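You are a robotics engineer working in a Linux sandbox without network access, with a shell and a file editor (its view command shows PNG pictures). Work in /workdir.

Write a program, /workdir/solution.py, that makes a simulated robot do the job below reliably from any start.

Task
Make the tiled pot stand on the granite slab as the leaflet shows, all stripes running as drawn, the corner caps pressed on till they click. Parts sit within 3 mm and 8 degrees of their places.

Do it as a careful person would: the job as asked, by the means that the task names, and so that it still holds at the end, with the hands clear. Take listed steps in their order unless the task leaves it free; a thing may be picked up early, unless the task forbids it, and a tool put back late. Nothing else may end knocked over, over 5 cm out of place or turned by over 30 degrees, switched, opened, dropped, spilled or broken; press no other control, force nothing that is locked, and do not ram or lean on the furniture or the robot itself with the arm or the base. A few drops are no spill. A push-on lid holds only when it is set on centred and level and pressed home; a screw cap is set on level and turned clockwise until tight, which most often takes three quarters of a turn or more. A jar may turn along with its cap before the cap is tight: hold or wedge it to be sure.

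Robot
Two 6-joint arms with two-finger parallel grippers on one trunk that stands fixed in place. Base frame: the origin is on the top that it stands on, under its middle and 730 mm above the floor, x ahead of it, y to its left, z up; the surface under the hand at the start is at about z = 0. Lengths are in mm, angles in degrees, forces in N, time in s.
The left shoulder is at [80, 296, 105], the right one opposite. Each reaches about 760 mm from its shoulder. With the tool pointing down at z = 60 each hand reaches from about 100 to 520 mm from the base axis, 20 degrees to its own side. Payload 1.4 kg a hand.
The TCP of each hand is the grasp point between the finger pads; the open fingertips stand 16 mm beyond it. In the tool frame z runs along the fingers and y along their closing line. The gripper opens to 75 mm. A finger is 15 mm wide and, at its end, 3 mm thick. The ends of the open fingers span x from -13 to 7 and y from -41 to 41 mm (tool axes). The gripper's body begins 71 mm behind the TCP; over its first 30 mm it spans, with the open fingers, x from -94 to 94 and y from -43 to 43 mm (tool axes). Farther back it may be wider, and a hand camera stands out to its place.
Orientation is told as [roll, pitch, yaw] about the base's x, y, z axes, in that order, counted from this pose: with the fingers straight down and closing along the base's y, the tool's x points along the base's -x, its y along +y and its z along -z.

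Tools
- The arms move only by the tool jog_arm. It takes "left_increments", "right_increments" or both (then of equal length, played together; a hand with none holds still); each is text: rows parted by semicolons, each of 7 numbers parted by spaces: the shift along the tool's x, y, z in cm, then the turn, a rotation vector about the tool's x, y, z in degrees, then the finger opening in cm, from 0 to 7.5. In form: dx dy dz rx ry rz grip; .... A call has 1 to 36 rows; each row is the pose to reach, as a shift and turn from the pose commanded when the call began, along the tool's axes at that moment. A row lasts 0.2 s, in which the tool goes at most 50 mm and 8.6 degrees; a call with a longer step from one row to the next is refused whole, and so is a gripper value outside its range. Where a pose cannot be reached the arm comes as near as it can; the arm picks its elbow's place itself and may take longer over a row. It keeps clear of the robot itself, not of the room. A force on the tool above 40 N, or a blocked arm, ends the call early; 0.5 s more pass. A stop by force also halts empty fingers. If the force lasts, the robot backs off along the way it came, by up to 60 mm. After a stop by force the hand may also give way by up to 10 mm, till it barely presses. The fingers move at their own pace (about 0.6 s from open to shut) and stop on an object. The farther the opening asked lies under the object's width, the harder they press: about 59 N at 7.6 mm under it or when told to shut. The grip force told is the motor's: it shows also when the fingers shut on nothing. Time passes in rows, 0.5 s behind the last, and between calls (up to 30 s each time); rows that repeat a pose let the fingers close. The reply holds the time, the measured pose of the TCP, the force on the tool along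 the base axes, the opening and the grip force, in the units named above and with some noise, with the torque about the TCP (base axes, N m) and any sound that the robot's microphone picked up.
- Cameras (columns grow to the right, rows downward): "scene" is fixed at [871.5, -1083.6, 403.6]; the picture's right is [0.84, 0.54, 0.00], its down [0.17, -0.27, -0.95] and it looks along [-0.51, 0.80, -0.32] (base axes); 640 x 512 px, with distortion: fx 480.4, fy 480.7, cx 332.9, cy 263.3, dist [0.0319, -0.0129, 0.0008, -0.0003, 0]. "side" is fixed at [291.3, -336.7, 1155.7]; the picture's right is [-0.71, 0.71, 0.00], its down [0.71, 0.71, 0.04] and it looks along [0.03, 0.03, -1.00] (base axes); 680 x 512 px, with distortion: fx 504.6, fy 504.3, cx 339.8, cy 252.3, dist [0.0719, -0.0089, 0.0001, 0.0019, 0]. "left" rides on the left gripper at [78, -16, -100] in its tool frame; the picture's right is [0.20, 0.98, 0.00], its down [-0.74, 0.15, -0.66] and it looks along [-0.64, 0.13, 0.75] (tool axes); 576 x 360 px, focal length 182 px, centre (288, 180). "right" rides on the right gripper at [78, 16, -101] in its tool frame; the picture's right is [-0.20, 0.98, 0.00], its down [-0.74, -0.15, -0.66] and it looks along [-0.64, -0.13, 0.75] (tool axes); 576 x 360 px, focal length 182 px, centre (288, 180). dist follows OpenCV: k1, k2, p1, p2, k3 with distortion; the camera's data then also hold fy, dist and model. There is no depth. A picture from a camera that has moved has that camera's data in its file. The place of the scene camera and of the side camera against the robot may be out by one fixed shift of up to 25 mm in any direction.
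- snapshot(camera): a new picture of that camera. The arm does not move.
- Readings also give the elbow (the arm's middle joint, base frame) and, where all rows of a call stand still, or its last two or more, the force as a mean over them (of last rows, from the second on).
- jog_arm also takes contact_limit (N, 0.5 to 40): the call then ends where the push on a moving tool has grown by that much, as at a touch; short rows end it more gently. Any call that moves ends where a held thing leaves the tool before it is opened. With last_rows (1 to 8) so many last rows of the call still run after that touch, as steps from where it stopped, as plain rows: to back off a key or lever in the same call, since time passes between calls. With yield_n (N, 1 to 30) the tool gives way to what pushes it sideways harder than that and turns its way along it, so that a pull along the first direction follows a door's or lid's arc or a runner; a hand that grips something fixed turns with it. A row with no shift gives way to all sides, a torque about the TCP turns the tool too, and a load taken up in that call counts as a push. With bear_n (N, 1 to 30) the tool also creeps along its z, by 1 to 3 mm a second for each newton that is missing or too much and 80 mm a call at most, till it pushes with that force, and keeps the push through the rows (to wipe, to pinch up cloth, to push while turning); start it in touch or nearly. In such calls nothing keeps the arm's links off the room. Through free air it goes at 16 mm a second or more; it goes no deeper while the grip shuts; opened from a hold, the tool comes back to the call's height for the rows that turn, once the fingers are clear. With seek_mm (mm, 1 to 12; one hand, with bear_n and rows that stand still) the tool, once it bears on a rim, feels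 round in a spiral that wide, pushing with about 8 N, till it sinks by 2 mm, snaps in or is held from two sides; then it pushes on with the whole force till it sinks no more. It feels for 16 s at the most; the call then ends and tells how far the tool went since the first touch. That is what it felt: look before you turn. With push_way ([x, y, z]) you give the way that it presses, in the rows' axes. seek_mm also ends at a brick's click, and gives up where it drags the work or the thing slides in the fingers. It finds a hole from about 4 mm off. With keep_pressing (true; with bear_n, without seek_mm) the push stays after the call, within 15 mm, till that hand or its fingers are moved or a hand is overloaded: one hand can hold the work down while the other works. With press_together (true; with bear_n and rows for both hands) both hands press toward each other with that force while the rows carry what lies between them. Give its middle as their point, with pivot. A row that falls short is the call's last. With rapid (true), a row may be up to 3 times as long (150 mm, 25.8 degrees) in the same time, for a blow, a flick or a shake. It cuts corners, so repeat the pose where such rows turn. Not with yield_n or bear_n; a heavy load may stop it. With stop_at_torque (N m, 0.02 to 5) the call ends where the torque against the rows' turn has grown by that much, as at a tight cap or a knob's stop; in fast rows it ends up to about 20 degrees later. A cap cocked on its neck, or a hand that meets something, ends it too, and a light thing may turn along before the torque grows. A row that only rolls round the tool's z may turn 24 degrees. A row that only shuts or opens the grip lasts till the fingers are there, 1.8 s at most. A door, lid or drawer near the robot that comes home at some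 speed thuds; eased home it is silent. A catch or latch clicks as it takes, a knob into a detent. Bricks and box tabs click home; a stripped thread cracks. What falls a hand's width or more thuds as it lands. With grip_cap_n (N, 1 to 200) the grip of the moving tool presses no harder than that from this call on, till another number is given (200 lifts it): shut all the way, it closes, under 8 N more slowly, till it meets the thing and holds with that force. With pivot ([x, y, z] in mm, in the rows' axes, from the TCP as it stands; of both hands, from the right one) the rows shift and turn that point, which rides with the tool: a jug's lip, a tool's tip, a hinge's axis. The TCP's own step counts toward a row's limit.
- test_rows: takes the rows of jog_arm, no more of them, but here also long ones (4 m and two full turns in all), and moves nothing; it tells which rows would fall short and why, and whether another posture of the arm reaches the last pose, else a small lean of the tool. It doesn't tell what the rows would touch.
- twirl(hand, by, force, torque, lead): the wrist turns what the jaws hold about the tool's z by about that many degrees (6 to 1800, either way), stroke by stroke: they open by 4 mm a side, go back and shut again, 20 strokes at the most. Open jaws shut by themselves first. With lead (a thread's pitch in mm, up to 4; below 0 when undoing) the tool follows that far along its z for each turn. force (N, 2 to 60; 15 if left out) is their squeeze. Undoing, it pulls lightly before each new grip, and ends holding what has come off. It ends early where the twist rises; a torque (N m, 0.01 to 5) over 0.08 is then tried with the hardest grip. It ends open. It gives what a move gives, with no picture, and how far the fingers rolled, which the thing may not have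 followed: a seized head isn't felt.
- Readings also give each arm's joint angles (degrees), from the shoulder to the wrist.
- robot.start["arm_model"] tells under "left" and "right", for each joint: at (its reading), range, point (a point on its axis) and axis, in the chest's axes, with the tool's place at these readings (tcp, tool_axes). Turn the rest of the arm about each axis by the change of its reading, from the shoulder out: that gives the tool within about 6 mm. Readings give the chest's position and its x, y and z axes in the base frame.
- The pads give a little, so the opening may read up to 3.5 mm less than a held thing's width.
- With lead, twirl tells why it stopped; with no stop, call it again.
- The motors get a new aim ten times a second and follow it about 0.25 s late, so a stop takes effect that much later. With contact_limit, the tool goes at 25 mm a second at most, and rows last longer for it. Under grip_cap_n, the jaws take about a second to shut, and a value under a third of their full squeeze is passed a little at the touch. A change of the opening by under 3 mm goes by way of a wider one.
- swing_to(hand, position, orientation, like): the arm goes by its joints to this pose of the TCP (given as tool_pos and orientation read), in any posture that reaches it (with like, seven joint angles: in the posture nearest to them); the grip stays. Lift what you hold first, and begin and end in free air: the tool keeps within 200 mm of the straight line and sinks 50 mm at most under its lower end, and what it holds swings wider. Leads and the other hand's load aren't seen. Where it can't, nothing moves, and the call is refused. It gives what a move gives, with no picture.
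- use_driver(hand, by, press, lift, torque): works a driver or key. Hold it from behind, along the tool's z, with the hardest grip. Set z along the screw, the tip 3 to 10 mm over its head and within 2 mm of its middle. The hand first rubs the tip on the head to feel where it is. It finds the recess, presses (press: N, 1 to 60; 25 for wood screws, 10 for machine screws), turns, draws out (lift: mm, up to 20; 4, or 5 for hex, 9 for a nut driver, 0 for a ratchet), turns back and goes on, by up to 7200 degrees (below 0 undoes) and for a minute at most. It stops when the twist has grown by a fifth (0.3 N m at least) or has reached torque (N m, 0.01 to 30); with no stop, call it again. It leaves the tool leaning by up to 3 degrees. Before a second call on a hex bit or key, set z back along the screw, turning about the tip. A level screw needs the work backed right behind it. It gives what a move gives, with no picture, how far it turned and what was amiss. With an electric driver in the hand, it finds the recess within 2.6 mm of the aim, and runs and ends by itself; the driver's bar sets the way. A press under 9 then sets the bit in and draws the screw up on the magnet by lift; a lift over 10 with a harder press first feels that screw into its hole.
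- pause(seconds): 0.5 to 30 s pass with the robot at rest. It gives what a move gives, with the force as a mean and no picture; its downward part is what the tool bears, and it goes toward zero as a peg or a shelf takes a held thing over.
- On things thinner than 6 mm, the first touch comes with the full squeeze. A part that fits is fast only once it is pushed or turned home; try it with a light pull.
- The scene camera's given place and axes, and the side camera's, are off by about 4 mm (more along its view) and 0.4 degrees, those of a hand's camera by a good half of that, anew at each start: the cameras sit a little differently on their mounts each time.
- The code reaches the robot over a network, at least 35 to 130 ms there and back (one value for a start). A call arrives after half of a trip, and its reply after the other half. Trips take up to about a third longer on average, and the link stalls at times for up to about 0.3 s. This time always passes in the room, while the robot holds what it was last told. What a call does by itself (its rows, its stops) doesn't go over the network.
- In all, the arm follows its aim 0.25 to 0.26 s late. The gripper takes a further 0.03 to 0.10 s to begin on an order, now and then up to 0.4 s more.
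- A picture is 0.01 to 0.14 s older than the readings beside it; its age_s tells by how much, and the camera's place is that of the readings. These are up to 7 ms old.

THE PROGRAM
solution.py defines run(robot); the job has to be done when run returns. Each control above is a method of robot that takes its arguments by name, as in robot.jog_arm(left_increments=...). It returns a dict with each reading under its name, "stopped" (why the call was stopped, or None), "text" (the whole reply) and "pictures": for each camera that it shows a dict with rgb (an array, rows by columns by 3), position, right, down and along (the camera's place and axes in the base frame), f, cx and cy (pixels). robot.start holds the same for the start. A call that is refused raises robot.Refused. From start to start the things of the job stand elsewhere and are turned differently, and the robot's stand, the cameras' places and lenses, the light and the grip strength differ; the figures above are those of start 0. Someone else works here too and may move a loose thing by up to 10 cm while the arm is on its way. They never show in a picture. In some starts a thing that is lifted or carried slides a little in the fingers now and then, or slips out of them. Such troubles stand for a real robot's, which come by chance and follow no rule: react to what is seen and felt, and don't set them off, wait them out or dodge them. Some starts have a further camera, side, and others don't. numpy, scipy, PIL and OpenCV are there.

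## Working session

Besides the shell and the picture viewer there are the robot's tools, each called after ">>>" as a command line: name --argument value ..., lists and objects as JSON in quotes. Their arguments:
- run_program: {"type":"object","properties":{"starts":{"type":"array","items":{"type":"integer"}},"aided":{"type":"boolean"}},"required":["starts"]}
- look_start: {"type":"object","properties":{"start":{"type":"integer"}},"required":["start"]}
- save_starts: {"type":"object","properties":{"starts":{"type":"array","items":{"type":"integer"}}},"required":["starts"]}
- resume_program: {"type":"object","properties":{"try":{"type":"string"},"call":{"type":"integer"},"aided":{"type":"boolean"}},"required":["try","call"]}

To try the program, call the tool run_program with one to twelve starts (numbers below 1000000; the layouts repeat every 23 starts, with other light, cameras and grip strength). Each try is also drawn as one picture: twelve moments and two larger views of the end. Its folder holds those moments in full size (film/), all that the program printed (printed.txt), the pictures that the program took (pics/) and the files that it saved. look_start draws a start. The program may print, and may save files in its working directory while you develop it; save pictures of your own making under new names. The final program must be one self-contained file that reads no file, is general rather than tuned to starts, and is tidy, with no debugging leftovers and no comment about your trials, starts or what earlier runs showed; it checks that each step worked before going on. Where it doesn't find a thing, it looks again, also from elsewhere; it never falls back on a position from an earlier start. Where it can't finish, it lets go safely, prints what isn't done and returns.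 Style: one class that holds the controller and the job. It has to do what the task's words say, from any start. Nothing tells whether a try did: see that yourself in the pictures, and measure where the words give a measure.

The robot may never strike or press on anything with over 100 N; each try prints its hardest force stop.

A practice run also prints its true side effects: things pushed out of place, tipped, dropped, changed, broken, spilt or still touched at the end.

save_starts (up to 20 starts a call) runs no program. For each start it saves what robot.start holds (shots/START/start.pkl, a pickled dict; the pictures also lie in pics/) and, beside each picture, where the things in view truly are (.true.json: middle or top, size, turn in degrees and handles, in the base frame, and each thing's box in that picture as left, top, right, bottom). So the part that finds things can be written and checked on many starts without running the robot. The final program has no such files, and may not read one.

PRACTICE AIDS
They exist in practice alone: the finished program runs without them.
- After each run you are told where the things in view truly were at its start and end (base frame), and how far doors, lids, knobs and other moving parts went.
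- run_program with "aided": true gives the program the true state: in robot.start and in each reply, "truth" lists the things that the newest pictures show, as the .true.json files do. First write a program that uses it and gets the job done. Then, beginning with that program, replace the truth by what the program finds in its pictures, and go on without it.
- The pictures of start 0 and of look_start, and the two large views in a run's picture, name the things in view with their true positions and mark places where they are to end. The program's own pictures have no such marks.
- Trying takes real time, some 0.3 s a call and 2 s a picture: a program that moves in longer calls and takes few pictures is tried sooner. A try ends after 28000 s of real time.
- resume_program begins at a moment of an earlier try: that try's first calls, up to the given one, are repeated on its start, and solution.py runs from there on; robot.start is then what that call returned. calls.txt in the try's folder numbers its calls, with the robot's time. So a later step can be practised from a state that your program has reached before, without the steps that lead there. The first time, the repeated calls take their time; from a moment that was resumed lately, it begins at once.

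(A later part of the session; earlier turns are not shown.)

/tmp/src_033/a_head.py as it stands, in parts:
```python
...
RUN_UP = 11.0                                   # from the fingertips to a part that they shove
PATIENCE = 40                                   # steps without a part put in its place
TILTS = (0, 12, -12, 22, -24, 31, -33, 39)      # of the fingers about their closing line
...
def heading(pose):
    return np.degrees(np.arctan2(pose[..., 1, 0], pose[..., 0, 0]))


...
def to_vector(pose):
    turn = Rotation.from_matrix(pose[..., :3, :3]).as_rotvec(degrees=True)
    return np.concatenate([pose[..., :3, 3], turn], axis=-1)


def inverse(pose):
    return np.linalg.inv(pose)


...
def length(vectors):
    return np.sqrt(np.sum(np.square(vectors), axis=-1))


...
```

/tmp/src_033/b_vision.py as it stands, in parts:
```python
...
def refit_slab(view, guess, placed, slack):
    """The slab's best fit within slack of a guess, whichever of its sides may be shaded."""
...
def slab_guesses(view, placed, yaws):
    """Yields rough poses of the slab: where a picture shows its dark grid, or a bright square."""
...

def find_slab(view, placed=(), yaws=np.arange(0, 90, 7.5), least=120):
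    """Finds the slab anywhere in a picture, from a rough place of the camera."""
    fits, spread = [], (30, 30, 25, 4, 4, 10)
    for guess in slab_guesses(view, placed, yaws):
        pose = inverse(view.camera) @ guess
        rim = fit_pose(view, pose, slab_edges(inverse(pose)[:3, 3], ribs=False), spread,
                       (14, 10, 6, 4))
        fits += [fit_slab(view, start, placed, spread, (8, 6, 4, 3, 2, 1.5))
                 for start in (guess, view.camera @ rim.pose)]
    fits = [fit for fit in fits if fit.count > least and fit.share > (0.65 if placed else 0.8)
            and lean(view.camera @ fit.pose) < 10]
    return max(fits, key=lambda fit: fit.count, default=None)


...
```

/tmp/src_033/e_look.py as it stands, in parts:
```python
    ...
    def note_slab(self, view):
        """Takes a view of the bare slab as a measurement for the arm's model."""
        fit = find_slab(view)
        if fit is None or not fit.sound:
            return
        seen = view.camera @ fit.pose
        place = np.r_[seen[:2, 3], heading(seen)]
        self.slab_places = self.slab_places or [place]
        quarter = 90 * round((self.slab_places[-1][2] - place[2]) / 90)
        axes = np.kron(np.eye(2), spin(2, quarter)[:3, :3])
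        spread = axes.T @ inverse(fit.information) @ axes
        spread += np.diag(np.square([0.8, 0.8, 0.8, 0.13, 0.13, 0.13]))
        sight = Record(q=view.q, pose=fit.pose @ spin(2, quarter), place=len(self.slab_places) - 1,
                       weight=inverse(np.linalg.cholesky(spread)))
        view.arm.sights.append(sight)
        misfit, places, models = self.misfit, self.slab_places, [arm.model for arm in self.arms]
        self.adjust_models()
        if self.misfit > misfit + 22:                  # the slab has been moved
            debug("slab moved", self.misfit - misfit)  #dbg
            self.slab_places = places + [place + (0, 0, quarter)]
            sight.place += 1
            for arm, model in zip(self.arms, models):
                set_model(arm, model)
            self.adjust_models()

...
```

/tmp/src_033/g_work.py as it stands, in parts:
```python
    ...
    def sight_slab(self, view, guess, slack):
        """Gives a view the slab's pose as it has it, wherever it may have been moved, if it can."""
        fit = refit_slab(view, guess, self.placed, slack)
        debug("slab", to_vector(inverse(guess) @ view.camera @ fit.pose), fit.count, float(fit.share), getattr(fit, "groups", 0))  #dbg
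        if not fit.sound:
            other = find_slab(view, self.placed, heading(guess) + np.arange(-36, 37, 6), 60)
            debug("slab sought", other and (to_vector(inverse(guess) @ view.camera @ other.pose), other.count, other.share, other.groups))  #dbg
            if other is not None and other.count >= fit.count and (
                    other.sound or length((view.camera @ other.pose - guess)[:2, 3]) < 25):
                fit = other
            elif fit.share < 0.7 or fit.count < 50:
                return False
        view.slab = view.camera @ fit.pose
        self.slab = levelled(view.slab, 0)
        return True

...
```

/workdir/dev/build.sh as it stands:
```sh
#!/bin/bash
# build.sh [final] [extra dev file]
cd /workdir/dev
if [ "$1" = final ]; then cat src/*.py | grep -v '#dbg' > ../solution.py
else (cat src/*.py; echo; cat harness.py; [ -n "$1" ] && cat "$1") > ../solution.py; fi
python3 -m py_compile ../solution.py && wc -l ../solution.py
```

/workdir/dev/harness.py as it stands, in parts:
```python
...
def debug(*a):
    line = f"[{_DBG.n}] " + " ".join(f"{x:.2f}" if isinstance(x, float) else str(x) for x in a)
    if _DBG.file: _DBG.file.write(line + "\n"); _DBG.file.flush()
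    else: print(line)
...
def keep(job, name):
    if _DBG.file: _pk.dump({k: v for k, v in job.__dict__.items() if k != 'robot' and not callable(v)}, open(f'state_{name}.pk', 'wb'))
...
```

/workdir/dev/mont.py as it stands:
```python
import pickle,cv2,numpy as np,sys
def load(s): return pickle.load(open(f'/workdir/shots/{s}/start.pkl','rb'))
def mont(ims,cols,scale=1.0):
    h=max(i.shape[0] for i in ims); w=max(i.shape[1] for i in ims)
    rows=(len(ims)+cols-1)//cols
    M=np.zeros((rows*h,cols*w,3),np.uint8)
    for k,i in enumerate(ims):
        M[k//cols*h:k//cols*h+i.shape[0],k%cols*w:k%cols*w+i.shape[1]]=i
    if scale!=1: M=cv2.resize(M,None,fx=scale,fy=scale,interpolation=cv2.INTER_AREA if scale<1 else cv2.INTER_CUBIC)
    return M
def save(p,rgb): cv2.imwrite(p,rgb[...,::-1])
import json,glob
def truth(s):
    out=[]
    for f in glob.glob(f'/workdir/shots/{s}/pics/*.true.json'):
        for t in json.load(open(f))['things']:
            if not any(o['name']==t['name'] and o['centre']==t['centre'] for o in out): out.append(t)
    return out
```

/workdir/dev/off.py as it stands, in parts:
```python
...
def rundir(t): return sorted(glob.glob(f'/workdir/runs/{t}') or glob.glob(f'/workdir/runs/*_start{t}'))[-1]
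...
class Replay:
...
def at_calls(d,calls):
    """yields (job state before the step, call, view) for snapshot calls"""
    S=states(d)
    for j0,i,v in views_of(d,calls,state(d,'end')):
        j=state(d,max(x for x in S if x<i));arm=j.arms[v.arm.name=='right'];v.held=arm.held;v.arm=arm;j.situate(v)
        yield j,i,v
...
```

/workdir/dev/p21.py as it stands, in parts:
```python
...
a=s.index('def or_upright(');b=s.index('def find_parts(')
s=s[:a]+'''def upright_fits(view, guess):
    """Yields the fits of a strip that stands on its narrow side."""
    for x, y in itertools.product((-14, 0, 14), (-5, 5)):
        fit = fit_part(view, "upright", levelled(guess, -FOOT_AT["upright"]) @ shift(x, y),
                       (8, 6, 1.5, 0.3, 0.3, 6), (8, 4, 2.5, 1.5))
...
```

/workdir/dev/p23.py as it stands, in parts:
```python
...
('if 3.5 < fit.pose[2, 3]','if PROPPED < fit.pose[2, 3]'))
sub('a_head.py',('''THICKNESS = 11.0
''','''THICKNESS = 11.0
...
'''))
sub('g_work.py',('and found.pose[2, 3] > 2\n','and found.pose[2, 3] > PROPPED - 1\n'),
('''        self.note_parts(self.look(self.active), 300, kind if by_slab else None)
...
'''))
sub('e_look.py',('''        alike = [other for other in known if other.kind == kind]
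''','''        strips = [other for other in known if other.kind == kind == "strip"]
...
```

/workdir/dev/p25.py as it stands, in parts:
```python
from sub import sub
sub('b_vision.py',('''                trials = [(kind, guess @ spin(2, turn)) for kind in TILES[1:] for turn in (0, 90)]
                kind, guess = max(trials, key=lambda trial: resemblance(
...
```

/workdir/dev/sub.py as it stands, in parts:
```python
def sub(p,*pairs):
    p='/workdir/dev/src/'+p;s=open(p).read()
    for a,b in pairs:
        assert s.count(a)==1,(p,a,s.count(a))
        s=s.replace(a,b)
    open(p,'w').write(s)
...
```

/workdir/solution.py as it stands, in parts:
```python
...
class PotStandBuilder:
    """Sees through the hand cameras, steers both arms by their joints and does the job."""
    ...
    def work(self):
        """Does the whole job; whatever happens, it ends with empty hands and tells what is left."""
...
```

```bash
cd /workdir/dev; sed -n 10,66p src/a_head.py; PYTHONPATH=. python3 - <<'E'
from sub import sub
sub('a_head.py',("PATIENCE = 40 ","SLAB_DRIFT = 170.0                              # the farthest the slab can be from its known place\nPATIENCE = 40 "))
sub('b_vision.py',('''def find_slab(view, placed=(), yaws=np.arange(0, 90, 7.5), least=120):
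    """Finds the slab anywhere in a picture, from a rough place of the camera."""
    fits, spread = [], (30, 30, 25, 4, 4, 10)
    for guess in slab_guesses(view, placed, yaws):
''','''def find_slab(view, known, placed=(), yaws=np.arange(0, 90, 7.5), least=120):
    """Finds the slab from a rough place of the camera: round its known pose, else anywhere."""
    fits, spread = [], (30, 30, 25, 4, 4, 10)
    for guess in slab_guesses(view, placed, yaws):
        if known is not None and length((guess - known)[:2, 3]) > SLAB_DRIFT:
            continue
'''))
sub('e_look.py',("        fit = find_slab(view)\n","        sure = sum(len(arm.sights) for arm in self.arms) > 3\n        fit = find_slab(view, self.slab if sure else None)\n"))
sub('g_work.py',('''            other = find_slab(view, self.placed, heading(guess) + np.arange(-36, 37, 6), 60)
''','''            other = refit_slab(view, guess, self.placed, slack + 4)
            if not other.sound or other.count < fit.count:
                yaws = heading(guess) + np.arange(-36, 37, 6)
                other = find_slab(view, guess, self.placed, yaws, 60)
'''))
E
cat > t_sought.py <<'E'
from off import *
import off
out=[]
off.debug=lambda *a:0
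ev=[]
for f in sorted(glob.glob('/workdir/runs/0[23]*/debug.txt')):
    for l in open(f):
        m=re.match(r'\[(\d+)\] slab sought (.*)',l)
        if m:
            v=re.findall(r'-?\d+\.\d*',m[2])[:6]
            ev.append((f[:-10],int(m[1]),np.array(v,float)))
big=[e for e in ev if len(e[2]) and length(e[2][:2])>12]
none=[e for e in ev if not len(e[2])]
print(len(ev),len(big),len(none))
for d,c,v in big+none[-8:]:
    if not os.path.exists(d+'/log.pk') or not os.path.exists(d+'/state_end.pk'): print('no log',d[-12:],c,v);continue
    try:
      for j,i,view in at_calls(d,[c]):
        g=j.slab.copy();ok=j.sight_slab(view,g,6)
        print(d[-12:],c,v,'->',ok and to_vector(inverse(g)@view.slab),flush=True)
    except Exception as e: print('err',d[-12:],e)
E
timeout 200 python3 t_sought.py
```

```text
import cv2
import numpy as np
from scipy.spatial.transform import Rotation

cv2.setNumThreads(1)

# ---------------------------------------------------------------------------- the kit
SLAB_HALF, SLAB_BOTTOM, SLAB_TOP, PIN_TOP = 102.0, 3.0, 16.0, 24.0
PITCH, RIDGE, BEVEL = 52.0, 5.6, 0.6
RIB = ((1.4, 0), (1.4, 2.9), (0, RIDGE))        # half of a rib's section, as (side, height)
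BORDER, DOWEL, HOLE_RADIUS = 89.5, 50.0, 3.4
THICKNESS = 11.0
PROPPED = 3.5                                   # least height of a part that leans on another
STEPS = ("cap", "strip", "centre", "grey", "cream")
NAMES = {"cap": "corner cap", "strip": "edge strip", "centre": "centre tile",
         "grey": "grey tile", "cream": "cream tile"}
TILES = ("centre", "grey", "cream")
# Half length and width; "upright" is the look of a strip that stands on its narrow side.
HALF = {"cap": (9.0, 9.0), "strip": (78.0, 9.0), "upright": (78.0, 5.5), "centre": (24.0, 24.0),
        "grey": (24.0, 24.0), "cream": (24.0, 24.0)}
FOOT_AT = {"upright": -7.0}                     # where a foot lies below the part's frame
# One quarter of the pattern as (x, y, direction); the rest follows by quarter turns.
QUARTER = {"cap": (BORDER, BORDER, 0), "strip": (0, BORDER, 0), "centre": (0, 0, 0),
           "grey": (0, PITCH, 0), "cream": (PITCH, PITCH, 0)}
# The tiles' bands from the middle outward, as (outer limit, brightness).
BANDS = {"centre": ((6.6, .45), (9.8, 1), (15.15, .45), (19.45, 1), (24, .45)),
         "grey": ((2.7, .35), (7.65, .5), (14.6, 1), (18.65, .5), (21.1, .8), (24, .5)),
         "cream": ((3.85, .55), (8.9, 1), (11, .8), (14.55, 1), (20.15, .65), (24, 1))}
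TABLE_SHADE = 0.3
# Each kind's range of warmth and of brightness against the table.
COLOURS = {"cap": (0.15, 1, 0.6, 9), "strip": (0.05, 0.5, 0.5, 1.6), "centre": (0, 0.5, 1.2, 9),
           "grey": (-0.12, 0.12, 1.2, 9), "cream": (-0.05, 0.25, 1.4, 9)}
LEAFLET_HALF, LEAFLET_LENGTH, LEAFLET_LEAN, WALL_GAP = 210.0, 297.0, 60.0, 145.0

# ---------------------------------------------------------------------------- the robot
SIDES = {"left": 1, "right": -1}
JOINT_MIN = np.array([-148, -88, 16, -88, 2, -118.0])
JOINT_MAX = np.array([173, 118, 175, 88, 178, 118.0])
FRICTION = np.array([0.25, 0.65, 0.6, 0.55, 0.55, 0.38])     # lag of a sliding joint
SOFTNESS = np.array([0.75, 0.75, 0.75, 5, 5, 5])             # degrees to the newton metre
# An arm's model: joint offsets, sag, shift and turn of its foot, shift and turn of its camera.
MODEL = np.array([0.0] * 6 + [0, 0.3, 0.6, 0.45, -0.43, 0] + [0, 0, 0, 0, -0.6, 0] + [0] * 6)
MODEL_SPREAD = np.array([1.5, 1.5, 2, 3, 3, 2, 0.01, 0.15, 0.6, 0.3, 0.2, 0.01,
                         12, 8, 5, 0.5, 0.6, 0.3, 0.7, 0.7, 0.7, 0.3, 0.3, 0.3])
FOLDED = np.array([35, -10, 105, 84, 90, 0.0])
PARKED = np.array([12, -16, 62, 80, 90, 0.0])     # with the hand high above the other's way
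UNLIKE = np.array([40, 35, 40, 25, 20, 70])     # changes of the joints that give a fresh view
SCATTER = np.array([8, 35, 35, 10, 10, 25])     # of a detour's polar waypoints
STRETCHED = 70.0                                # elbow angle under which the hand settles late
OPEN = 75.0
CARRY_HEIGHT = 48.0
EASY_REACH, FULL_REACH = 490.0, 830.0           # from a shoulder to a part
RUN_UP = 11.0                                   # from the fingertips to a part that they shove
PATIENCE = 40                                   # steps without a part put in its place
TILTS = (0, 12, -12, 22, -24, 31, -33, 39)      # of the fingers about their closing line
SWING = 38.0                                    # of the fingers to each side, to roll a cap over
815 5 285
no log 022_start153 253 [ 60.89 -16.12  -1.04  -0.28  -1.05   0.24]
no log 023_start148 220 [-7.68  9.25 -7.07  1.54 -0.16  0.09]
no log 024_start217 80 [-8.38  8.69 -6.51  1.32 -0.86  0.01]
026_start247 189 [ -0.78 -51.     0.57   0.     0.33   0.29] -> [-1.03  1.    0.58  0.05  0.31  0.29]
034_start299 146 [-230.29 -415.76   12.22    8.11   -2.16  -37.82] -> [ 0.98  0.42  0.12  0.09 -0.05  0.29]
028_start218 114 [] -> False
030_start258 411 [] -> [ 0.9   0.34  0.02 -0.1  -0.25  0.32]
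030_start258 436 [] -> [ 1.35  0.87  0.35 -0.06 -0.23  0.13]
030_start258 500 [] -> [ 0.78  0.73 -0.43  0.09 -0.25  0.32]
030_start264 126 [] -> [ 0.66  0.22  0.76  0.38  0.1  -0.04]
030_start264 144 [] -> [-0.18  0.15  0.67  0.3   0.06  0.04]
/031_start27 119 [] -> [-1.64  1.36  0.41 -0.07  0.05  0.3 ]
034_start299 121 [] -> [ 2.49 -0.92 -0.    0.3   0.1   0.14]
```

```bash
cd /workdir/dev; grep -n "find_slab(" src/*.py; ./build.sh final; grep -c "debug\|keep(\|_DBG\|_tb" ../solution.py; awk 'length>100' ../solution.py | wc -l; rm -rf /tmp/src_035; cp -r src /tmp/src_035; cat > t_replay.py <<'E'
# replays the start of a logged run through the FINAL build
import off, importlib.util, numpy as np
spec=importlib.util.spec_from_file_location('sol','/workdir/solution.py');sol=importlib.util.module_from_spec(spec);spec.loader.exec_module(sol)
R=off.Replay(off.rundir('034_start299'),148);j=sol.PotStandBuilder(R)
try: j.work()
except off.End: print('end at',R.i,j.slab[:2,3],len(j.placed),j.clicks,[len(a.sights) for a in j.arms])
E
timeout 250 python3 t_replay.py
```

```text
src/b_vision.py:197:def find_slab(view, known, placed=(), yaws=np.arange(0, 90, 7.5), least=120):
src/e_look.py:57:        fit = find_slab(view, self.slab if sure else None)
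src/g_work.py:65:                other = find_slab(view, guess, self.placed, yaws, 60)
2531 ../solution.py
0
0
diverged 148 jog_arm snapshot
end at 148 [ 351.3  -348.15] 3 3 [9, 9]
```

>>> run_program --starts '[322,323,324,326,328,330,331,333,334,336,339,340]'

```text
start 322: the program ran to its end; ended at 978 s after 515 calls; force stops 0; side effects: none; picture: runs/035_start322/film.png
truly, at the start (base frame, mm): granite slab middle [354.0, -350.0, 12.0], turned -101.0 degrees; brown centre tile middle [222.0, -155.0, 6.0], turned 66.0 degrees; grey striped tile middle [328.0, 144.0, 6.0], turned -51.0 degrees; grey striped tile middle [168.0, -54.0, 6.0], turned 28.0 degrees; grey striped tile middle [53.0, -115.0, 6.0], turned -52.0 degrees; grey striped tile middle [128.0, -209.0, 6.0], turned -47.0 degrees; cream striped tile middle [410.0, -74.0, 6.0], turned -94.0 degrees; cream striped tile middle [225.0, 132.0, 6.0], turned 179.0 degrees; cream striped tile middle [349.0, 23.0, 6.0], turned 69.0 degrees; cream striped tile middle [247.0, -13.0, 6.0], turned -60.0 degrees; walnut edge strip middle [583.0, -421.0, 6.0], turned 21.0 degrees; walnut edge strip middle [588.0, -256.0, 6.0], turned -107.0 degrees; walnut edge strip middle [464.0, -598.0, 6.0], turned 145.0 degrees; walnut edge strip middle [781.0, -356.0, 6.0], turned -84.0 degrees; brass corner cap middle [573.0, -140.0, 6.0], turned -124.0 degrees; brass corner cap middle [473.0, -176.0, 6.0], turned -168.0 degrees
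truly, at the end (base frame, mm): granite slab middle [354.0, -350.0, 12.0], turned -101.0 degrees; brown centre tile middle [354.0, -350.0, 22.0], turned -101.0 degrees; grey striped tile middle [364.0, -298.0, 22.0], turned -11.0 degrees; grey striped tile middle [303.0, -339.0, 22.0], turned -101.0 degrees; grey striped tile middle [343.0, -401.0, 22.0], turned 169.0 degrees; grey striped tile middle [405.0, -360.0, 22.0], turned 79.0 degrees; cream striped tile middle [314.0, -288.0, 22.0], turned -102.0 degrees; cream striped tile middle [395.0, -411.0, 22.0], turned 79.0 degrees; cream striped tile middle [416.0, -309.0, 22.0], turned -11.0 degrees; cream striped tile middle [293.0, -390.0, 22.0], turned 169.0 degrees; walnut edge strip middle [372.0, -262.0, 22.0], turned -11.0 degrees; walnut edge strip middle [266.0, -331.0, 22.0], turned -101.0 degrees; walnut edge strip middle [336.0, -437.0, 22.0], turned 168.0 degrees; walnut edge strip middle [442.0, -367.0, 22.0], turned 78.0 degrees; brass corner cap middle [460.0, -280.0, 23.0], turned -157.0 degrees; brass corner cap middle [284.0, -244.0, 22.0], turned 92.0 degrees

start 323: the program ran to its end; ended at 943 s after 504 calls; force stops 0; side effects: none; picture: runs/035_start323/film.png
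truly, at the start (base frame, mm): granite slab middle [418.0, 169.0, 12.0], turned -136.0 degrees; brown centre tile middle [378.0, 534.0, 6.0], turned -33.0 degrees; grey striped tile middle [273.0, 285.0, 6.0], turned 146.0 degrees; grey striped tile middle [629.0, 156.0, 6.0], turned -107.0 degrees; grey striped tile middle [419.0, 441.0, 6.0], turned -151.0 degrees; grey striped tile middle [577.0, 220.0, 6.0], turned -50.0 degrees; cream striped tile middle [616.0, 400.0, 6.0], turned 22.0 degrees; cream striped tile middle [517.0, 299.0, 6.0], turned -124.0 degrees; cream striped tile middle [714.0, 190.0, 6.0], turned -140.0 degrees; cream striped tile middle [682.0, 465.0, 6.0], turned -150.0 degrees; walnut edge strip middle [263.0, 29.0, 6.0], turned -40.0 degrees; walnut edge strip middle [344.0, -99.0, 6.0], turned -158.0 degrees; walnut edge strip middle [206.0, -37.0, 6.0], turned 172.0 degrees; walnut edge strip middle [124.0, -151.0, 6.0], turned -39.0 degrees; brass corner cap middle [325.0, 350.0, 6.0], turned 171.0 degrees; brass corner cap middle [252.0, 117.0, 6.0], turned 73.0 degrees
truly, at the end (base frame, mm): granite slab middle [418.0, 168.0, 12.0], turned -136.0 degrees; brown centre tile middle [417.0, 169.0, 22.0], turned 44.0 degrees; grey striped tile middle [381.0, 206.0, 22.0], turned 44.0 degrees; grey striped tile middle [454.0, 131.0, 22.0], turned -136.0 degrees; grey striped tile middle [380.0, 132.0, 22.0], turned 134.0 degrees; grey striped tile middle [455.0, 205.0, 22.0], turned -46.0 degrees; cream striped tile middle [419.0, 242.0, 22.0], turned 44.0 degrees; cream striped tile middle [344.0, 170.0, 22.0], turned 134.0 degrees; cream striped tile middle [492.0, 167.0, 22.0], turned 134.0 degrees; cream striped tile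 middle [417.0, 95.0, 22.0], turned -135.0 degrees; walnut edge strip middle [355.0, 233.0, 22.0], turned 44.0 degrees; walnut edge strip middle [480.0, 104.0, 22.0], turned -136.0 degrees; walnut edge strip middle [353.0, 106.0, 22.0], turned 134.0 degrees; walnut edge strip middle [482.0, 231.0, 22.0], turned -46.0 degrees; brass corner cap middle [420.0, 295.0, 22.0], turned 135.0 degrees; brass corner cap middle [416.0, 42.0, 22.0], turned 96.0 degrees

start 324: the program ran to its end; ended at 869 s after 492 calls; force stops 0; side effects: none; picture: runs/035_start324/film.png
truly, at the start (base frame, mm): granite slab middle [330.0, -50.0, 12.0], turned -90.0 degrees; brown centre tile middle [481.0, -42.0, 6.0], turned -148.0 degrees; grey striped tile middle [288.0, 199.0, 6.0], turned 100.0 degrees; grey striped tile middle [349.0, 121.0, 6.0], turned -79.0 degrees; grey striped tile middle [264.0, 394.0, 6.0], turned -91.0 degrees; grey striped tile middle [89.0, 80.0, 6.0], turned 72.0 degrees; cream striped tile middle [498.0, 237.0, 6.0], turned 23.0 degrees; cream striped tile middle [118.0, -23.0, 6.0], turned 122.0 degrees; cream striped tile middle [200.0, 137.0, 6.0], turned 163.0 degrees; cream striped tile middle [433.0, 141.0, 6.0], turned -109.0 degrees; walnut edge strip middle [170.0, -147.0, 6.0], turned -69.0 degrees; walnut edge strip middle [368.0, -253.0, 6.0], turned -21.0 degrees; walnut edge strip middle [140.0, -422.0, 6.0], turned -40.0 degrees; walnut edge strip middle [470.0, -392.0, 6.0], turned 60.0 degrees; brass corner cap middle [499.0, -220.0, 6.0], turned 114.0 degrees; brass corner cap middle [475.0, -158.0, 6.0], turned -88.0 degrees
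truly, at the end (base frame, mm): granite slab middle [330.0, -50.0, 12.0], turned -90.0 degrees; brown centre tile middle [330.0, -49.0, 22.0], turned -180.0 degrees; grey striped tile middle [278.0, -50.0, 22.0], turned 90.0 degrees; grey striped tile middle [382.0, -50.0, 22.0], turned -90.0 degrees; grey striped tile middle [330.0, 2.0, 22.0], turned -180.0 degrees; grey striped tile middle [330.0, -102.0, 22.0], turned 180.0 degrees; cream striped tile middle [382.0, 2.0, 22.0], turned 0.0 degrees; cream striped tile middle [382.0, -102.0, 22.0], turned -90.0 degrees; cream striped tile middle [278.0, -102.0, 22.0], turned -180.0 degrees; cream striped tile middle [278.0, 2.0, 22.0], turned 90.0 degrees; walnut edge strip middle [330.0, -140.0, 22.0], turned 180.0 degrees; walnut edge strip middle [240.0, -50.0, 22.0], turned 90.0 degrees; walnut edge strip middle [419.0, -50.0, 22.0], turned -90.0 degrees; walnut edge strip middle [329.0, 40.0, 22.0], turned 0.0 degrees; brass corner cap middle [419.0, 40.0, 23.0], turned 154.0 degrees; brass corner cap middle [240.0, 40.0, 22.0], turned -30.0 degrees

start 326: the program ran to its end; ended at 750 s after 403 calls; force stops 0; side effects: none; picture: runs/035_start326/film.png
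truly, at the start (base frame, mm): granite slab middle [295.0, -52.0, 12.0], turned -1.0 degrees; brown centre tile middle [317.0, 137.0, 6.0], turned -49.0 degrees; grey striped tile middle [229.0, 205.0, 6.0], turned -29.0 degrees; grey striped tile middle [345.0, 359.0, 6.0], turned 161.0 degrees; grey striped tile middle [437.0, 270.0, 6.0], turned -11.0 degrees; grey striped tile middle [346.0, 274.0, 6.0], turned 138.0 degrees; cream striped tile middle [95.0, 80.0, 6.0], turned 48.0 degrees; cream striped tile middle [169.0, 320.0, 6.0], turned 138.0 degrees; cream striped tile middle [466.0, -50.0, 6.0], turned 4.0 degrees; cream striped tile middle [423.0, 152.0, 6.0], turned 134.0 degrees; walnut edge strip middle [323.0, -230.0, 6.0], turned 11.0 degrees; walnut edge strip middle [305.0, -330.0, 6.0], turned -180.0 degrees; walnut edge strip middle [306.0, -499.0, 6.0], turned -68.0 degrees; walnut edge strip middle [495.0, -367.0, 6.0], turned -37.0 degrees; brass corner cap middle [480.0, -158.0, 6.0], turned -139.0 degrees; brass corner cap middle [487.0, -207.0, 6.0], turned -36.0 degrees
truly, at the end (base frame, mm): granite slab middle [295.0, -52.0, 12.0], turned -1.0 degrees; brown centre tile middle [296.0, -52.0, 22.0], turned -1.0 degrees; grey striped tile middle [296.0, 0.0, 22.0], turned -1.0 degrees; grey striped tile middle [348.0, -52.0, 22.0], turned 89.0 degrees; grey striped tile middle [295.0, -104.0, 22.0], turned 179.0 degrees; grey striped tile middle [244.0, -50.0, 22.0], turned 89.0 degrees; cream striped tile middle [347.0, -104.0, 22.0], turned -91.0 degrees; cream striped tile middle [244.0, 1.0, 22.0], turned 89.0 degrees; cream striped tile middle [243.0, -103.0, 22.0], turned -1.0 degrees; cream striped tile middle [349.0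, -1.0, 22.0], turned 179.0 degrees; walnut edge strip middle [206.0, -51.0, 22.0], turned 89.0 degrees; walnut edge strip middle [294.0, -142.0, 22.0], turned 179.0 degrees; walnut edge strip middle [298.0, 37.0, 22.0], turned -1.0 degrees; walnut edge strip middle [385.0, -53.0, 22.0], turned 89.0 degrees; brass corner cap middle [208.0, 39.0, 23.0], turned 80.0 degrees; brass corner cap middle [386.0, 36.0, 23.0], turned 4.0 degrees

start 328: the program ran to its end; ended at 1009 s after 532 calls; force stops 0; side effects: none; picture: runs/035_start328/film.png
truly, at the start (base frame, mm): granite slab middle [424.0, -164.0, 12.0], turned -43.0 degrees; brown centre tile middle [159.0, -6.0, 6.0], turned 30.0 degrees; grey striped tile middle [358.0, -377.0, 6.0], turned -8.0 degrees; grey striped tile middle [22.0, -138.0, 6.0], turned 14.0 degrees; grey striped tile middle [306.0, 22.0, 6.0], turned -155.0 degrees; grey striped tile middle [261.0, 217.0, 6.0], turned 139.0 degrees; cream striped tile middle [103.0, -83.0, 6.0], turned -153.0 degrees; cream striped tile middle [492.0, -22.0, 6.0], turned 137.0 degrees; cream striped tile middle [214.0, 92.0, 6.0], turned 71.0 degrees; cream striped tile middle [140.0, -166.0, 6.0], turned -84.0 degrees; walnut edge strip middle [545.0, -238.0, 6.0], turned 50.0 degrees; walnut edge strip middle [399.0, -552.0, 6.0], turned 69.0 degrees; walnut edge strip middle [584.0, -300.0, 6.0], turned 54.0 degrees; walnut edge strip middle [622.0, -466.0, 6.0], turned 86.0 degrees; brass corner cap middle [650.0, -206.0, 6.0], turned -43.0 degrees; brass corner cap middle [484.0, -413.0, 6.0], turned -88.0 degrees
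truly, at the end (base frame, mm): granite slab middle [424.0, -164.0, 12.0], turned -43.0 degrees; brown centre tile middle [425.0, -164.0, 22.0], turned -42.0 degrees; grey striped tile middle [389.0, -202.0, 22.0], turned -42.0 degrees; grey striped tile middle [460.0, -125.0, 22.0], turned -43.0 degrees; grey striped tile middle [386.0, -128.0, 22.0], turned 48.0 degrees; grey striped tile middle [463.0, -199.0, 22.0], turned 48.0 degrees; cream striped tile middle [428.0, -237.0, 22.0], turned -133.0 degrees; cream striped tile middle [498.0, -161.0, 22.0], turned 138.0 degrees; cream striped tile middle [421.0, -90.0, 22.0], turned 47.0 degrees; cream striped tile middle [351.0, -167.0, 22.0], turned -43.0 degrees; walnut edge strip middle [364.0, -230.0, 22.0], turned -43.0 degrees; walnut edge strip middle [490.0, -224.0, 22.0], turned -132.0 degrees; walnut edge strip middle [358.0, -103.0, 22.0], turned 47.0 degrees; walnut edge strip middle [485.0, -98.0, 22.0], turned 137.0 degrees; brass corner cap middle [551.0, -158.0, 22.0], turned -63.0 degrees; brass corner cap middle [298.0, -169.0, 23.0], turned -31.0 degrees

start 330: the program ran to its end; ended at 798 s after 438 calls; force stops 0; side effects: none; picture: runs/035_start330/film.png
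truly, at the start (base frame, mm): granite slab middle [403.0, 154.0, 12.0], turned -133.0 degrees; brown centre tile middle [553.0, 86.0, 6.0], turned 6.0 degrees; grey striped tile middle [340.0, 392.0, 6.0], turned -48.0 degrees; grey striped tile middle [419.0, 511.0, 6.0], turned -16.0 degrees; grey striped tile middle [511.0, 450.0, 6.0], turned 62.0 degrees; grey striped tile middle [522.0, 335.0, 6.0], turned 12.0 degrees; cream striped tile middle [663.0, 401.0, 6.0], turned 121.0 degrees; cream striped tile middle [223.0, 255.0, 6.0], turned 72.0 degrees; cream striped tile middle [326.0, 22.0, 6.0], turned 144.0 degrees; cream striped tile middle [556.0, 253.0, 6.0], turned -23.0 degrees; walnut edge strip middle [182.0, 145.0, 6.0], turned -47.0 degrees; walnut edge strip middle [261.0, -15.0, 6.0], turned 137.0 degrees; walnut edge strip middle [310.0, -171.0, 6.0], turned -33.0 degrees; walnut edge strip middle [174.0, -158.0, 6.0], turned -63.0 degrees; brass corner cap middle [119.0, -3.0, 6.0], turned -54.0 degrees; brass corner cap middle [107.0, 73.0, 6.0], turned -98.0 degrees
truly, at the end (base frame, mm): granite slab middle [403.0, 154.0, 12.0], turned -133.0 degrees; brown centre tile middle [403.0, 154.0, 22.0], turned -43.0 degrees; grey striped tile middle [366.0, 189.0, 22.0], turned -133.0 degrees; grey striped tile middle [367.0, 116.0, 22.0], turned -43.0 degrees; grey striped tile middle [438.0, 191.0, 22.0], turned 137.0 degrees; grey striped tile middle [441.0, 119.0, 22.0], turned 46.0 degrees; cream striped tile middle [477.0, 156.0, 22.0], turned 137.0 degrees; cream striped tile middle [330.0, 152.0, 22.0], turned -43.0 degrees; cream striped tile middle [401.0, 227.0, 22.0], turned -133.0 degrees; cream striped tile middle [405.0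, 80.0, 22.0], turned 47.0 degrees; walnut edge strip middle [338.0, 215.0, 22.0], turned 47.0 degrees; walnut edge strip middle [341.0, 88.0, 22.0], turned 137.0 degrees; walnut edge strip middle [469.0, 93.0, 22.0], turned 47.0 degrees; walnut edge strip middle [464.0, 219.0, 22.0], turned -43.0 degrees; brass corner cap middle [407.0, 27.0, 22.0], turned 92.0 degrees; brass corner cap middle [277.0, 150.0, 23.0], turned -1.0 degrees

start 331: the program ran to its end; ended at 1182 s after 631 calls; force stops 0; side effects: none; picture: runs/035_start331/film.png
truly, at the start (base frame, mm): granite slab middle [325.0, -41.0, 12.0], turned -91.0 degrees; brown centre tile middle [105.0, 20.0, 6.0], turned -61.0 degrees; grey striped tile middle [328.0, -216.0, 6.0], turned -159.0 degrees; grey striped tile middle [280.0, 282.0, 6.0], turned 14.0 degrees; grey striped tile middle [325.0, 394.0, 6.0], turned -49.0 degrees; grey striped tile middle [246.0, 128.0, 6.0], turned 67.0 degrees; cream striped tile middle [140.0, 192.0, 6.0], turned -160.0 degrees; cream striped tile middle [430.0, 239.0, 6.0], turned -122.0 degrees; cream striped tile middle [489.0, -20.0, 6.0], turned -170.0 degrees; cream striped tile middle [392.0, 139.0, 6.0], turned 24.0 degrees; walnut edge strip middle [119.0, -141.0, 6.0], turned 130.0 degrees; walnut edge strip middle [223.0, -367.0, 6.0], turned 49.0 degrees; walnut edge strip middle [459.0, -283.0, 6.0], turned -112.0 degrees; walnut edge strip middle [444.0, -453.0, 6.0], turned -15.0 degrees; brass corner cap middle [244.0, -263.0, 6.0], turned -132.0 degrees; brass corner cap middle [131.0, -295.0, 6.0], turned 98.0 degrees
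truly, at the end (base frame, mm): granite slab middle [326.0, -41.0, 12.0], turned -91.0 degrees; brown centre tile middle [326.0, -41.0, 22.0], turned -1.0 degrees; grey striped tile middle [325.0, -93.0, 22.0], turned 179.0 degrees; grey striped tile middle [327.0, 11.0, 22.0], turned -1.0 degrees; grey striped tile middle [378.0, -43.0, 22.0], turned -91.0 degrees; grey striped tile middle [273.0, -40.0, 22.0], turned 89.0 degrees; cream striped tile middle [275.0, 12.0, 22.0], turned 89.0 degrees; cream striped tile middle [272.0, -92.0, 22.0], turned 179.0 degrees; cream striped tile middle [376.0, -94.0, 22.0], turned -91.0 degrees; cream striped tile middle [378.0, 10.0, 22.0], turned -1.0 degrees; walnut edge strip middle [236.0, -39.0, 22.0], turned 89.0 degrees; walnut edge strip middle [323.0, -131.0, 22.0], turned -1.0 degrees; walnut edge strip middle [328.0, 49.0, 22.0], turned 179.0 degrees; walnut edge strip middle [416.0, -42.0, 22.0], turned 89.0 degrees; brass corner cap middle [234.0, -128.0, 23.0], turned 166.0 degrees; brass corner cap middle [417.0, 47.0, 23.0], turned 134.0 degrees

start 333: the program ran to its end; ended at 1116 s after 573 calls; force stops 0; side effects: none; picture: runs/035_start333/film.png
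truly, at the start (base frame, mm): granite slab middle [410.0, 156.0, 12.0], turned -135.0 degrees; brown centre tile middle [484.0, 611.0, 6.0], turned -26.0 degrees; grey striped tile middle [337.0, 356.0, 6.0], turned -142.0 degrees; grey striped tile middle [794.0, 231.0, 6.0], turned 101.0 degrees; grey striped tile middle [611.0, 211.0, 6.0], turned 66.0 degrees; grey striped tile middle [500.0, 424.0, 6.0], turned -81.0 degrees; cream striped tile middle [757.0, 418.0, 6.0], turned 47.0 degrees; cream striped tile middle [598.0, 390.0, 6.0], turned -147.0 degrees; cream striped tile middle [553.0, 275.0, 6.0], turned -45.0 degrees; cream striped tile middle [625.0, 312.0, 6.0], turned 37.0 degrees; walnut edge strip middle [355.0, -22.0, 6.0], turned -41.0 degrees; walnut edge strip middle [206.0, 255.0, 6.0], turned 139.0 degrees; walnut edge strip middle [263.0, -71.0, 6.0], turned -46.0 degrees; walnut edge strip middle [82.0, -85.0, 6.0], turned -162.0 degrees; brass corner cap middle [187.0, -124.0, 6.0], turned 149.0 degrees; brass corner cap middle [338.0, -69.0, 6.0], turned -31.0 degrees
truly, at the end (base frame, mm): granite slab middle [410.0, 156.0, 12.0], turned -135.0 degrees; brown centre tile middle [410.0, 156.0, 22.0], turned -135.0 degrees; grey striped tile middle [373.0, 193.0, 22.0], turned -135.0 degrees; grey striped tile middle [447.0, 118.0, 22.0], turned 45.0 degrees; grey striped tile middle [446.0, 192.0, 22.0], turned 135.0 degrees; grey striped tile middle [373.0, 119.0, 22.0], turned -45.0 degrees; cream striped tile middle [410.0, 82.0, 22.0], turned 45.0 degrees; cream striped tile middle [411.0, 229.0, 22.0], turned -135.0 degrees; cream striped tile middle [337.0, 156.0, 22.0], turned -45.0 degrees; cream striped tile middle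 [484.0, 156.0, 22.0], turned -45.0 degrees; walnut edge strip middle [473.0, 219.0, 22.0], turned -45.0 degrees; walnut edge strip middle [474.0, 92.0, 22.0], turned 45.0 degrees; walnut edge strip middle [346.0, 219.0, 22.0], turned 45.0 degrees; walnut edge strip middle [346.0, 92.0, 22.0], turned 135.0 degrees; brass corner cap middle [411.0, 29.0, 23.0], turned 92.0 degrees; brass corner cap middle [410.0, 282.0, 23.0], turned 17.0 degrees

start 334: the program ran to its end; ended at 732 s after 393 calls; force stops 0; side effects: none; picture: runs/035_start334/film.png
truly, at the start (base frame, mm): granite slab middle [333.0, 122.0, 12.0], turned -88.0 degrees; brown centre tile middle [475.0, 317.0, 6.0], turned -31.0 degrees; grey striped tile middle [235.0, 360.0, 6.0], turned -80.0 degrees; grey striped tile middle [440.0, 407.0, 6.0], turned 175.0 degrees; grey striped tile middle [404.0, 509.0, 6.0], turned -142.0 degrees; grey striped tile middle [325.0, 590.0, 6.0], turned -22.0 degrees; cream striped tile middle [145.0, 389.0, 6.0], turned 52.0 degrees; cream striped tile middle [118.0, 165.0, 6.0], turned -119.0 degrees; cream striped tile middle [234.0, 471.0, 6.0], turned 177.0 degrees; cream striped tile middle [500.0, 579.0, 6.0], turned 112.0 degrees; walnut edge strip middle [298.0, -58.0, 6.0], turned -16.0 degrees; walnut edge strip middle [491.0, -6.0, 6.0], turned -85.0 degrees; walnut edge strip middle [365.0, -117.0, 6.0], turned 1.0 degrees; walnut edge strip middle [427.0, -254.0, 6.0], turned 135.0 degrees; brass corner cap middle [243.0, -179.0, 6.0], turned -109.0 degrees; brass corner cap middle [473.0, 118.0, 6.0], turned 124.0 degrees
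truly, at the end (base frame, mm): granite slab middle [333.0, 122.0, 12.0], turned -88.0 degrees; brown centre tile middle [333.0, 122.0, 22.0], turned 2.0 degrees; grey striped tile middle [282.0, 121.0, 22.0], turned -88.0 degrees; grey striped tile middle [335.0, 70.0, 22.0], turned 2.0 degrees; grey striped tile middle [332.0, 174.0, 22.0], turned 2.0 degrees; grey striped tile middle [385.0, 123.0, 22.0], turned -88.0 degrees; cream striped tile middle [384.0, 176.0, 22.0], turned -178.0 degrees; cream striped tile middle [280.0, 172.0, 22.0], turned -88.0 degrees; cream striped tile middle [283.0, 68.0, 22.0], turned -178.0 degrees; cream striped tile middle [387.0, 72.0, 22.0], turned 92.0 degrees; walnut edge strip middle [244.0, 119.0, 22.0], turned -88.0 degrees; walnut edge strip middle [423.0, 125.0, 22.0], turned -88.0 degrees; walnut edge strip middle [331.0, 211.0, 22.0], turned 2.0 degrees; walnut edge strip middle [336.0, 33.0, 22.0], turned -178.0 degrees; brass corner cap middle [426.0, 35.0, 23.0], turned -61.0 degrees; brass corner cap middle [420.0, 214.0, 23.0], turned 110.0 degrees

start 336: the program ran to its end; ended at 966 s after 487 calls; force stops 0; side effects: none; picture: runs/035_start336/film.png
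truly, at the start (base frame, mm): granite slab middle [330.0, 150.0, 12.0], turned -90.0 degrees; brown centre tile middle [359.0, 359.0, 6.0], turned -60.0 degrees; grey striped tile middle [187.0, 433.0, 6.0], turned -121.0 degrees; grey striped tile middle [442.0, 307.0, 6.0], turned -138.0 degrees; grey striped tile middle [350.0, 456.0, 6.0], turned 54.0 degrees; grey striped tile middle [333.0, 547.0, 6.0], turned 174.0 degrees; cream striped tile middle [169.0, 524.0, 6.0], turned 77.0 degrees; cream striped tile middle [188.0, 332.0, 6.0], turned -66.0 degrees; cream striped tile middle [456.0, 477.0, 6.0], turned 43.0 degrees; cream striped tile middle [485.0, 154.0, 6.0], turned 113.0 degrees; walnut edge strip middle [138.0, 78.0, 6.0], turned 59.0 degrees; walnut edge strip middle [297.0, -267.0, 6.0], turned 22.0 degrees; walnut edge strip middle [523.0, -120.0, 6.0], turned -5.0 degrees; walnut edge strip middle [261.0, -169.0, 6.0], turned -28.0 degrees; brass corner cap middle [112.0, 178.0, 6.0], turned -28.0 degrees; brass corner cap middle [356.0, -68.0, 6.0], turned -134.0 degrees
truly, at the end (base frame, mm): granite slab middle [330.0, 150.0, 12.0], turned -90.0 degrees; brown centre tile middle [331.0, 151.0, 22.0], turned -90.0 degrees; grey striped tile middle [278.0, 150.0, 22.0], turned -90.0 degrees; grey striped tile middle [331.0, 99.0, 22.0], turned -180.0 degrees; grey striped tile middle [330.0, 202.0, 22.0], turned 0.0 degrees; grey striped tile middle [382.0, 150.0, 22.0], turned 90.0 degrees; cream striped tile middle [382.0, 98.0, 22.0], turned -90.0 degrees; cream striped tile middle [382.0, 202.0, 22.0], turned 0.0 degrees; cream striped tile middle [278.0, 202.0, 22.0], turned -90.0 degrees; cream striped tile middle [278.0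, 99.0, 22.0], turned 0.0 degrees; walnut edge strip middle [241.0, 151.0, 22.0], turned 90.0 degrees; walnut edge strip middle [330.0, 61.0, 22.0], turned 0.0 degrees; walnut edge strip middle [420.0, 150.0, 22.0], turned 90.0 degrees; walnut edge strip middle [331.0, 240.0, 22.0], turned 0.0 degrees; brass corner cap middle [420.0, 240.0, 22.0], turned -65.0 degrees; brass corner cap middle [240.0, 239.0, 23.0], turned -66.0 degrees

start 339: the program ran to its end; ended at 1568 s after 846 calls; force stops 0; side effects: none; picture: runs/035_start339/film.png
truly, at the start (base frame, mm): granite slab middle [330.0, 50.0, 12.0], turned -90.0 degrees; brown centre tile middle [321.0, 380.0, 6.0], turned -125.0 degrees; grey striped tile middle [171.0, 112.0, 6.0], turned 60.0 degrees; grey striped tile middle [145.0, 206.0, 6.0], turned 145.0 degrees; grey striped tile middle [458.0, 238.0, 6.0], turned 29.0 degrees; grey striped tile middle [428.0, 480.0, 6.0], turned 14.0 degrees; cream striped tile middle [229.0, 213.0, 6.0], turned -54.0 degrees; cream striped tile middle [138.0, 410.0, 6.0], turned 80.0 degrees; cream striped tile middle [377.0, 229.0, 6.0], turned 146.0 degrees; cream striped tile middle [427.0, 393.0, 6.0], turned 125.0 degrees; walnut edge strip middle [544.0, -215.0, 6.0], turned 155.0 degrees; walnut edge strip middle [285.0, -139.0, 6.0], turned -21.0 degrees; walnut edge strip middle [374.0, -240.0, 6.0], turned 18.0 degrees; walnut edge strip middle [283.0, -359.0, 6.0], turned -30.0 degrees; brass corner cap middle [169.0, -29.0, 6.0], turned -125.0 degrees; brass corner cap middle [535.0, -316.0, 6.0], turned -177.0 degrees
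truly, at the end (base frame, mm): granite slab middle [330.0, 50.0, 12.0], turned -90.0 degrees; brown centre tile middle [238.0, 353.0, 6.0], turned -152.0 degrees; grey striped tile middle [171.0, 112.0, 6.0], turned 60.0 degrees; grey striped tile middle [145.0, 206.0, 6.0], turned 145.0 degrees; grey striped tile middle [458.0, 238.0, 6.0], turned 29.0 degrees; grey striped tile middle [428.0, 480.0, 6.0], turned 14.0 degrees; cream striped tile middle [229.0, 213.0, 6.0], turned -54.0 degrees; cream striped tile middle [138.0, 410.0, 6.0], turned 80.0 degrees; cream striped tile middle [377.0, 229.0, 6.0], turned 146.0 degrees; cream striped tile middle [427.0, 393.0, 6.0], turned 125.0 degrees; walnut edge strip middle [330.0, 139.0, 22.0], turned 180.0 degrees; walnut edge strip middle [240.0, 50.0, 22.0], turned 90.0 degrees; walnut edge strip middle [419.0, 51.0, 22.0], turned 90.0 degrees; walnut edge strip middle [330.0, -39.0, 22.0], turned 0.0 degrees; brass corner cap middle [240.0, -39.0, 23.0], turned -128.0 degrees; brass corner cap middle [241.0, 140.0, 23.0], turned -112.0 degrees
Stopped: one centre tile could not be found or put in its place
Not done: 1 x centre tile not in place
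Not done: 4 x grey tile not in place
Not done: 4 x cream tile not in place

start 340: the program ran to its end; ended at 765 s after 404 calls; force stops 0; side effects: none; picture: runs/035_start340/film.png
truly, at the start (base frame, mm): granite slab middle [322.0, -133.0, 12.0], turned -92.0 degrees; brown centre tile middle [475.0, 48.0, 6.0], turned 47.0 degrees; grey striped tile middle [36.0, 150.0, 6.0], turned -159.0 degrees; grey striped tile middle [115.0, 65.0, 6.0], turned 157.0 degrees; grey striped tile middle [254.0, 267.0, 6.0], turned -98.0 degrees; grey striped tile middle [469.0, 197.0, 6.0], turned 176.0 degrees; cream striped tile middle [285.0, 78.0, 6.0], turned -31.0 degrees; cream striped tile middle [482.0, -65.0, 6.0], turned 122.0 degrees; cream striped tile middle [391.0, 50.0, 6.0], turned -147.0 degrees; cream striped tile middle [159.0, -102.0, 6.0], turned 131.0 degrees; walnut edge strip middle [319.0, -551.0, 6.0], turned 154.0 degrees; walnut edge strip middle [101.0, -459.0, 6.0], turned 84.0 degrees; walnut edge strip middle [500.0, -437.0, 6.0], turned -14.0 degrees; walnut edge strip middle [213.0, -348.0, 6.0], turned -41.0 degrees; brass corner cap middle [415.0, -369.0, 6.0], turned 63.0 degrees; brass corner cap middle [444.0, -321.0, 6.0], turned 127.0 degrees
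truly, at the end (base frame, mm): granite slab middle [322.0, -133.0, 12.0], turned -92.0 degrees; brown centre tile middle [321.0, -133.0, 22.0], turned -2.0 degrees; grey striped tile middle [374.0, -135.0, 22.0], turned 88.0 degrees; grey striped tile middle [320.0, -185.0, 22.0], turned 179.0 degrees; grey striped tile middle [324.0, -81.0, 22.0], turned 178.0 degrees; grey striped tile middle [269.0, -132.0, 22.0], turned -92.0 degrees; cream striped tile middle [272.0, -79.0, 22.0], turned -92.0 degrees; cream striped tile middle [376.0, -83.0, 22.0], turned 178.0 degrees; cream striped tile middle [372.0, -188.0, 22.0], turned -92.0 degrees; cream striped tile middle [268.0, -184.0, 22.0], turned -2.0 degrees; walnut edge strip middle [325.0, -43.0, 22.0], turned 178.0 degrees; walnut edge strip middle [319.0, -222.0, 22.0], turned 178.0 degrees; walnut edge strip middle [411.0, -136.0, 22.0], turned 88.0 degrees; walnut edge strip middle [233.0, -130.0, 22.0], turned 88.0 degrees; brass corner cap middle [408.0, -226.0, 23.0], turned -89.0 degrees; brass corner cap middle [414.0, -47.0, 23.0], turned 165.0 degrees
```

```bash
cd /workdir/runs/035_start339; ls film; awk '$1>200 && $1<330{printf "%s:%s:%s ", $1,$2,substr($4,1,3)}' calls.txt | cut -c1-2200; cp /workdir/solution.py /tmp/solution_035.py
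```

```text
00_0s.png
01_49s.png
02_91s.png
03_163s.png
04_230s.png
05_365s.png
06_510s.png
07_745s.png
08_876s.png
09_1085s.png
10_1275s.png
11_1568s.png
201:375.4:sna 202:378.5:jog 203:378.6:sna 204:380.7:jog 205:380.8:sna 206:384.2:jog 207:384.2:sna 208:388.2:jog 209:388.3:sna 210:389.5:jog 211:392.1:jog 212:395.1:jog 213:396.7:pau 214:396.8:sna 215:399.9:jog 216:401.4:pau 217:401.5:sna 218:405.8:jog 219:407.3:pau 220:407.4:sna 221:411.1:jog 222:412.7:pau 223:412.7:sna 224:416.8:jog 225:418.4:pau 226:418.5:sna 227:420.1:jog 228:421.7:pau 229:423.7:jog 230:425.3:pau 231:425.4:sna 232:430.9:jog 233:432.5:pau 234:432.6:sna 235:436.5:jog 236:436.6:sna 237:440.4:jog 238:440.4:sna 239:441.8:jog 240:444.4:jog 241:448.4:jog 242:450.0:pau 243:450.1:sna 244:453.4:jog 245:454.9:pau 246:455.0:sna 247:459.4:jog 248:461.0:pau 249:461.1:sna 250:462.6:jog 251:464.2:pau 252:466.1:jog 253:467.7:pau 254:467.8:sna 255:471.9:jog 256:473.4:pau 257:476.5:jog 258:478.0:pau 259:478.1:sna 260:481.7:jog 261:481.8:sna 262:485.1:jog 263:485.2:sna 264:488.6:jog 265:488.6:sna 266:492.8:jog 267:492.9:sna 268:494.6:jog 269:497.0:jog 270:500.0:jog 271:500.1:sna 272:503.0:jog 273:503.1:sna 274:506.6:jog 275:506.6:sna 276:510.1:jog 277:510.2:sna 278:514.1:jog 279:514.2:sna 280:517.8:jog 281:517.9:sna 282:521.8:jog 283:521.9:sna 284:525.5:jog 285:525.6:sna 286:529.5:jog 287:529.6:sna 288:533.2:jog 289:533.3:sna 290:537.2:jog 291:539.2:jog 292:540.4:jog 293:540.4:sna 294:543.4:jog 295:543.4:sna 296:547.3:jog 297:547.4:sna 298:551.1:jog 299:551.2:sna 300:554.6:jog 301:554.7:sna 302:558.2:jog 303:558.3:sna 304:561.8:jog 305:561.8:sna 306:565.7:jog 307:565.8:sna 308:569.5:jog 309:569.6:sna 310:573.4:jog 311:573.5:sna 312:577.2:jog 313:579.0:jog 314:582.0:jog 315:582.1:sna 316:585.7:jog 317:587.3:jog 318:589.7:jog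 319:591.1:jog 320:591.2:sna 321:594.6:jog 322:594.7:sna 323:598.9:jog 324:598.9:sna 325:600.6:jog 326:603.0:jog 327:607.3:jog 328:607.4:sna 329:610.2:jog 
```

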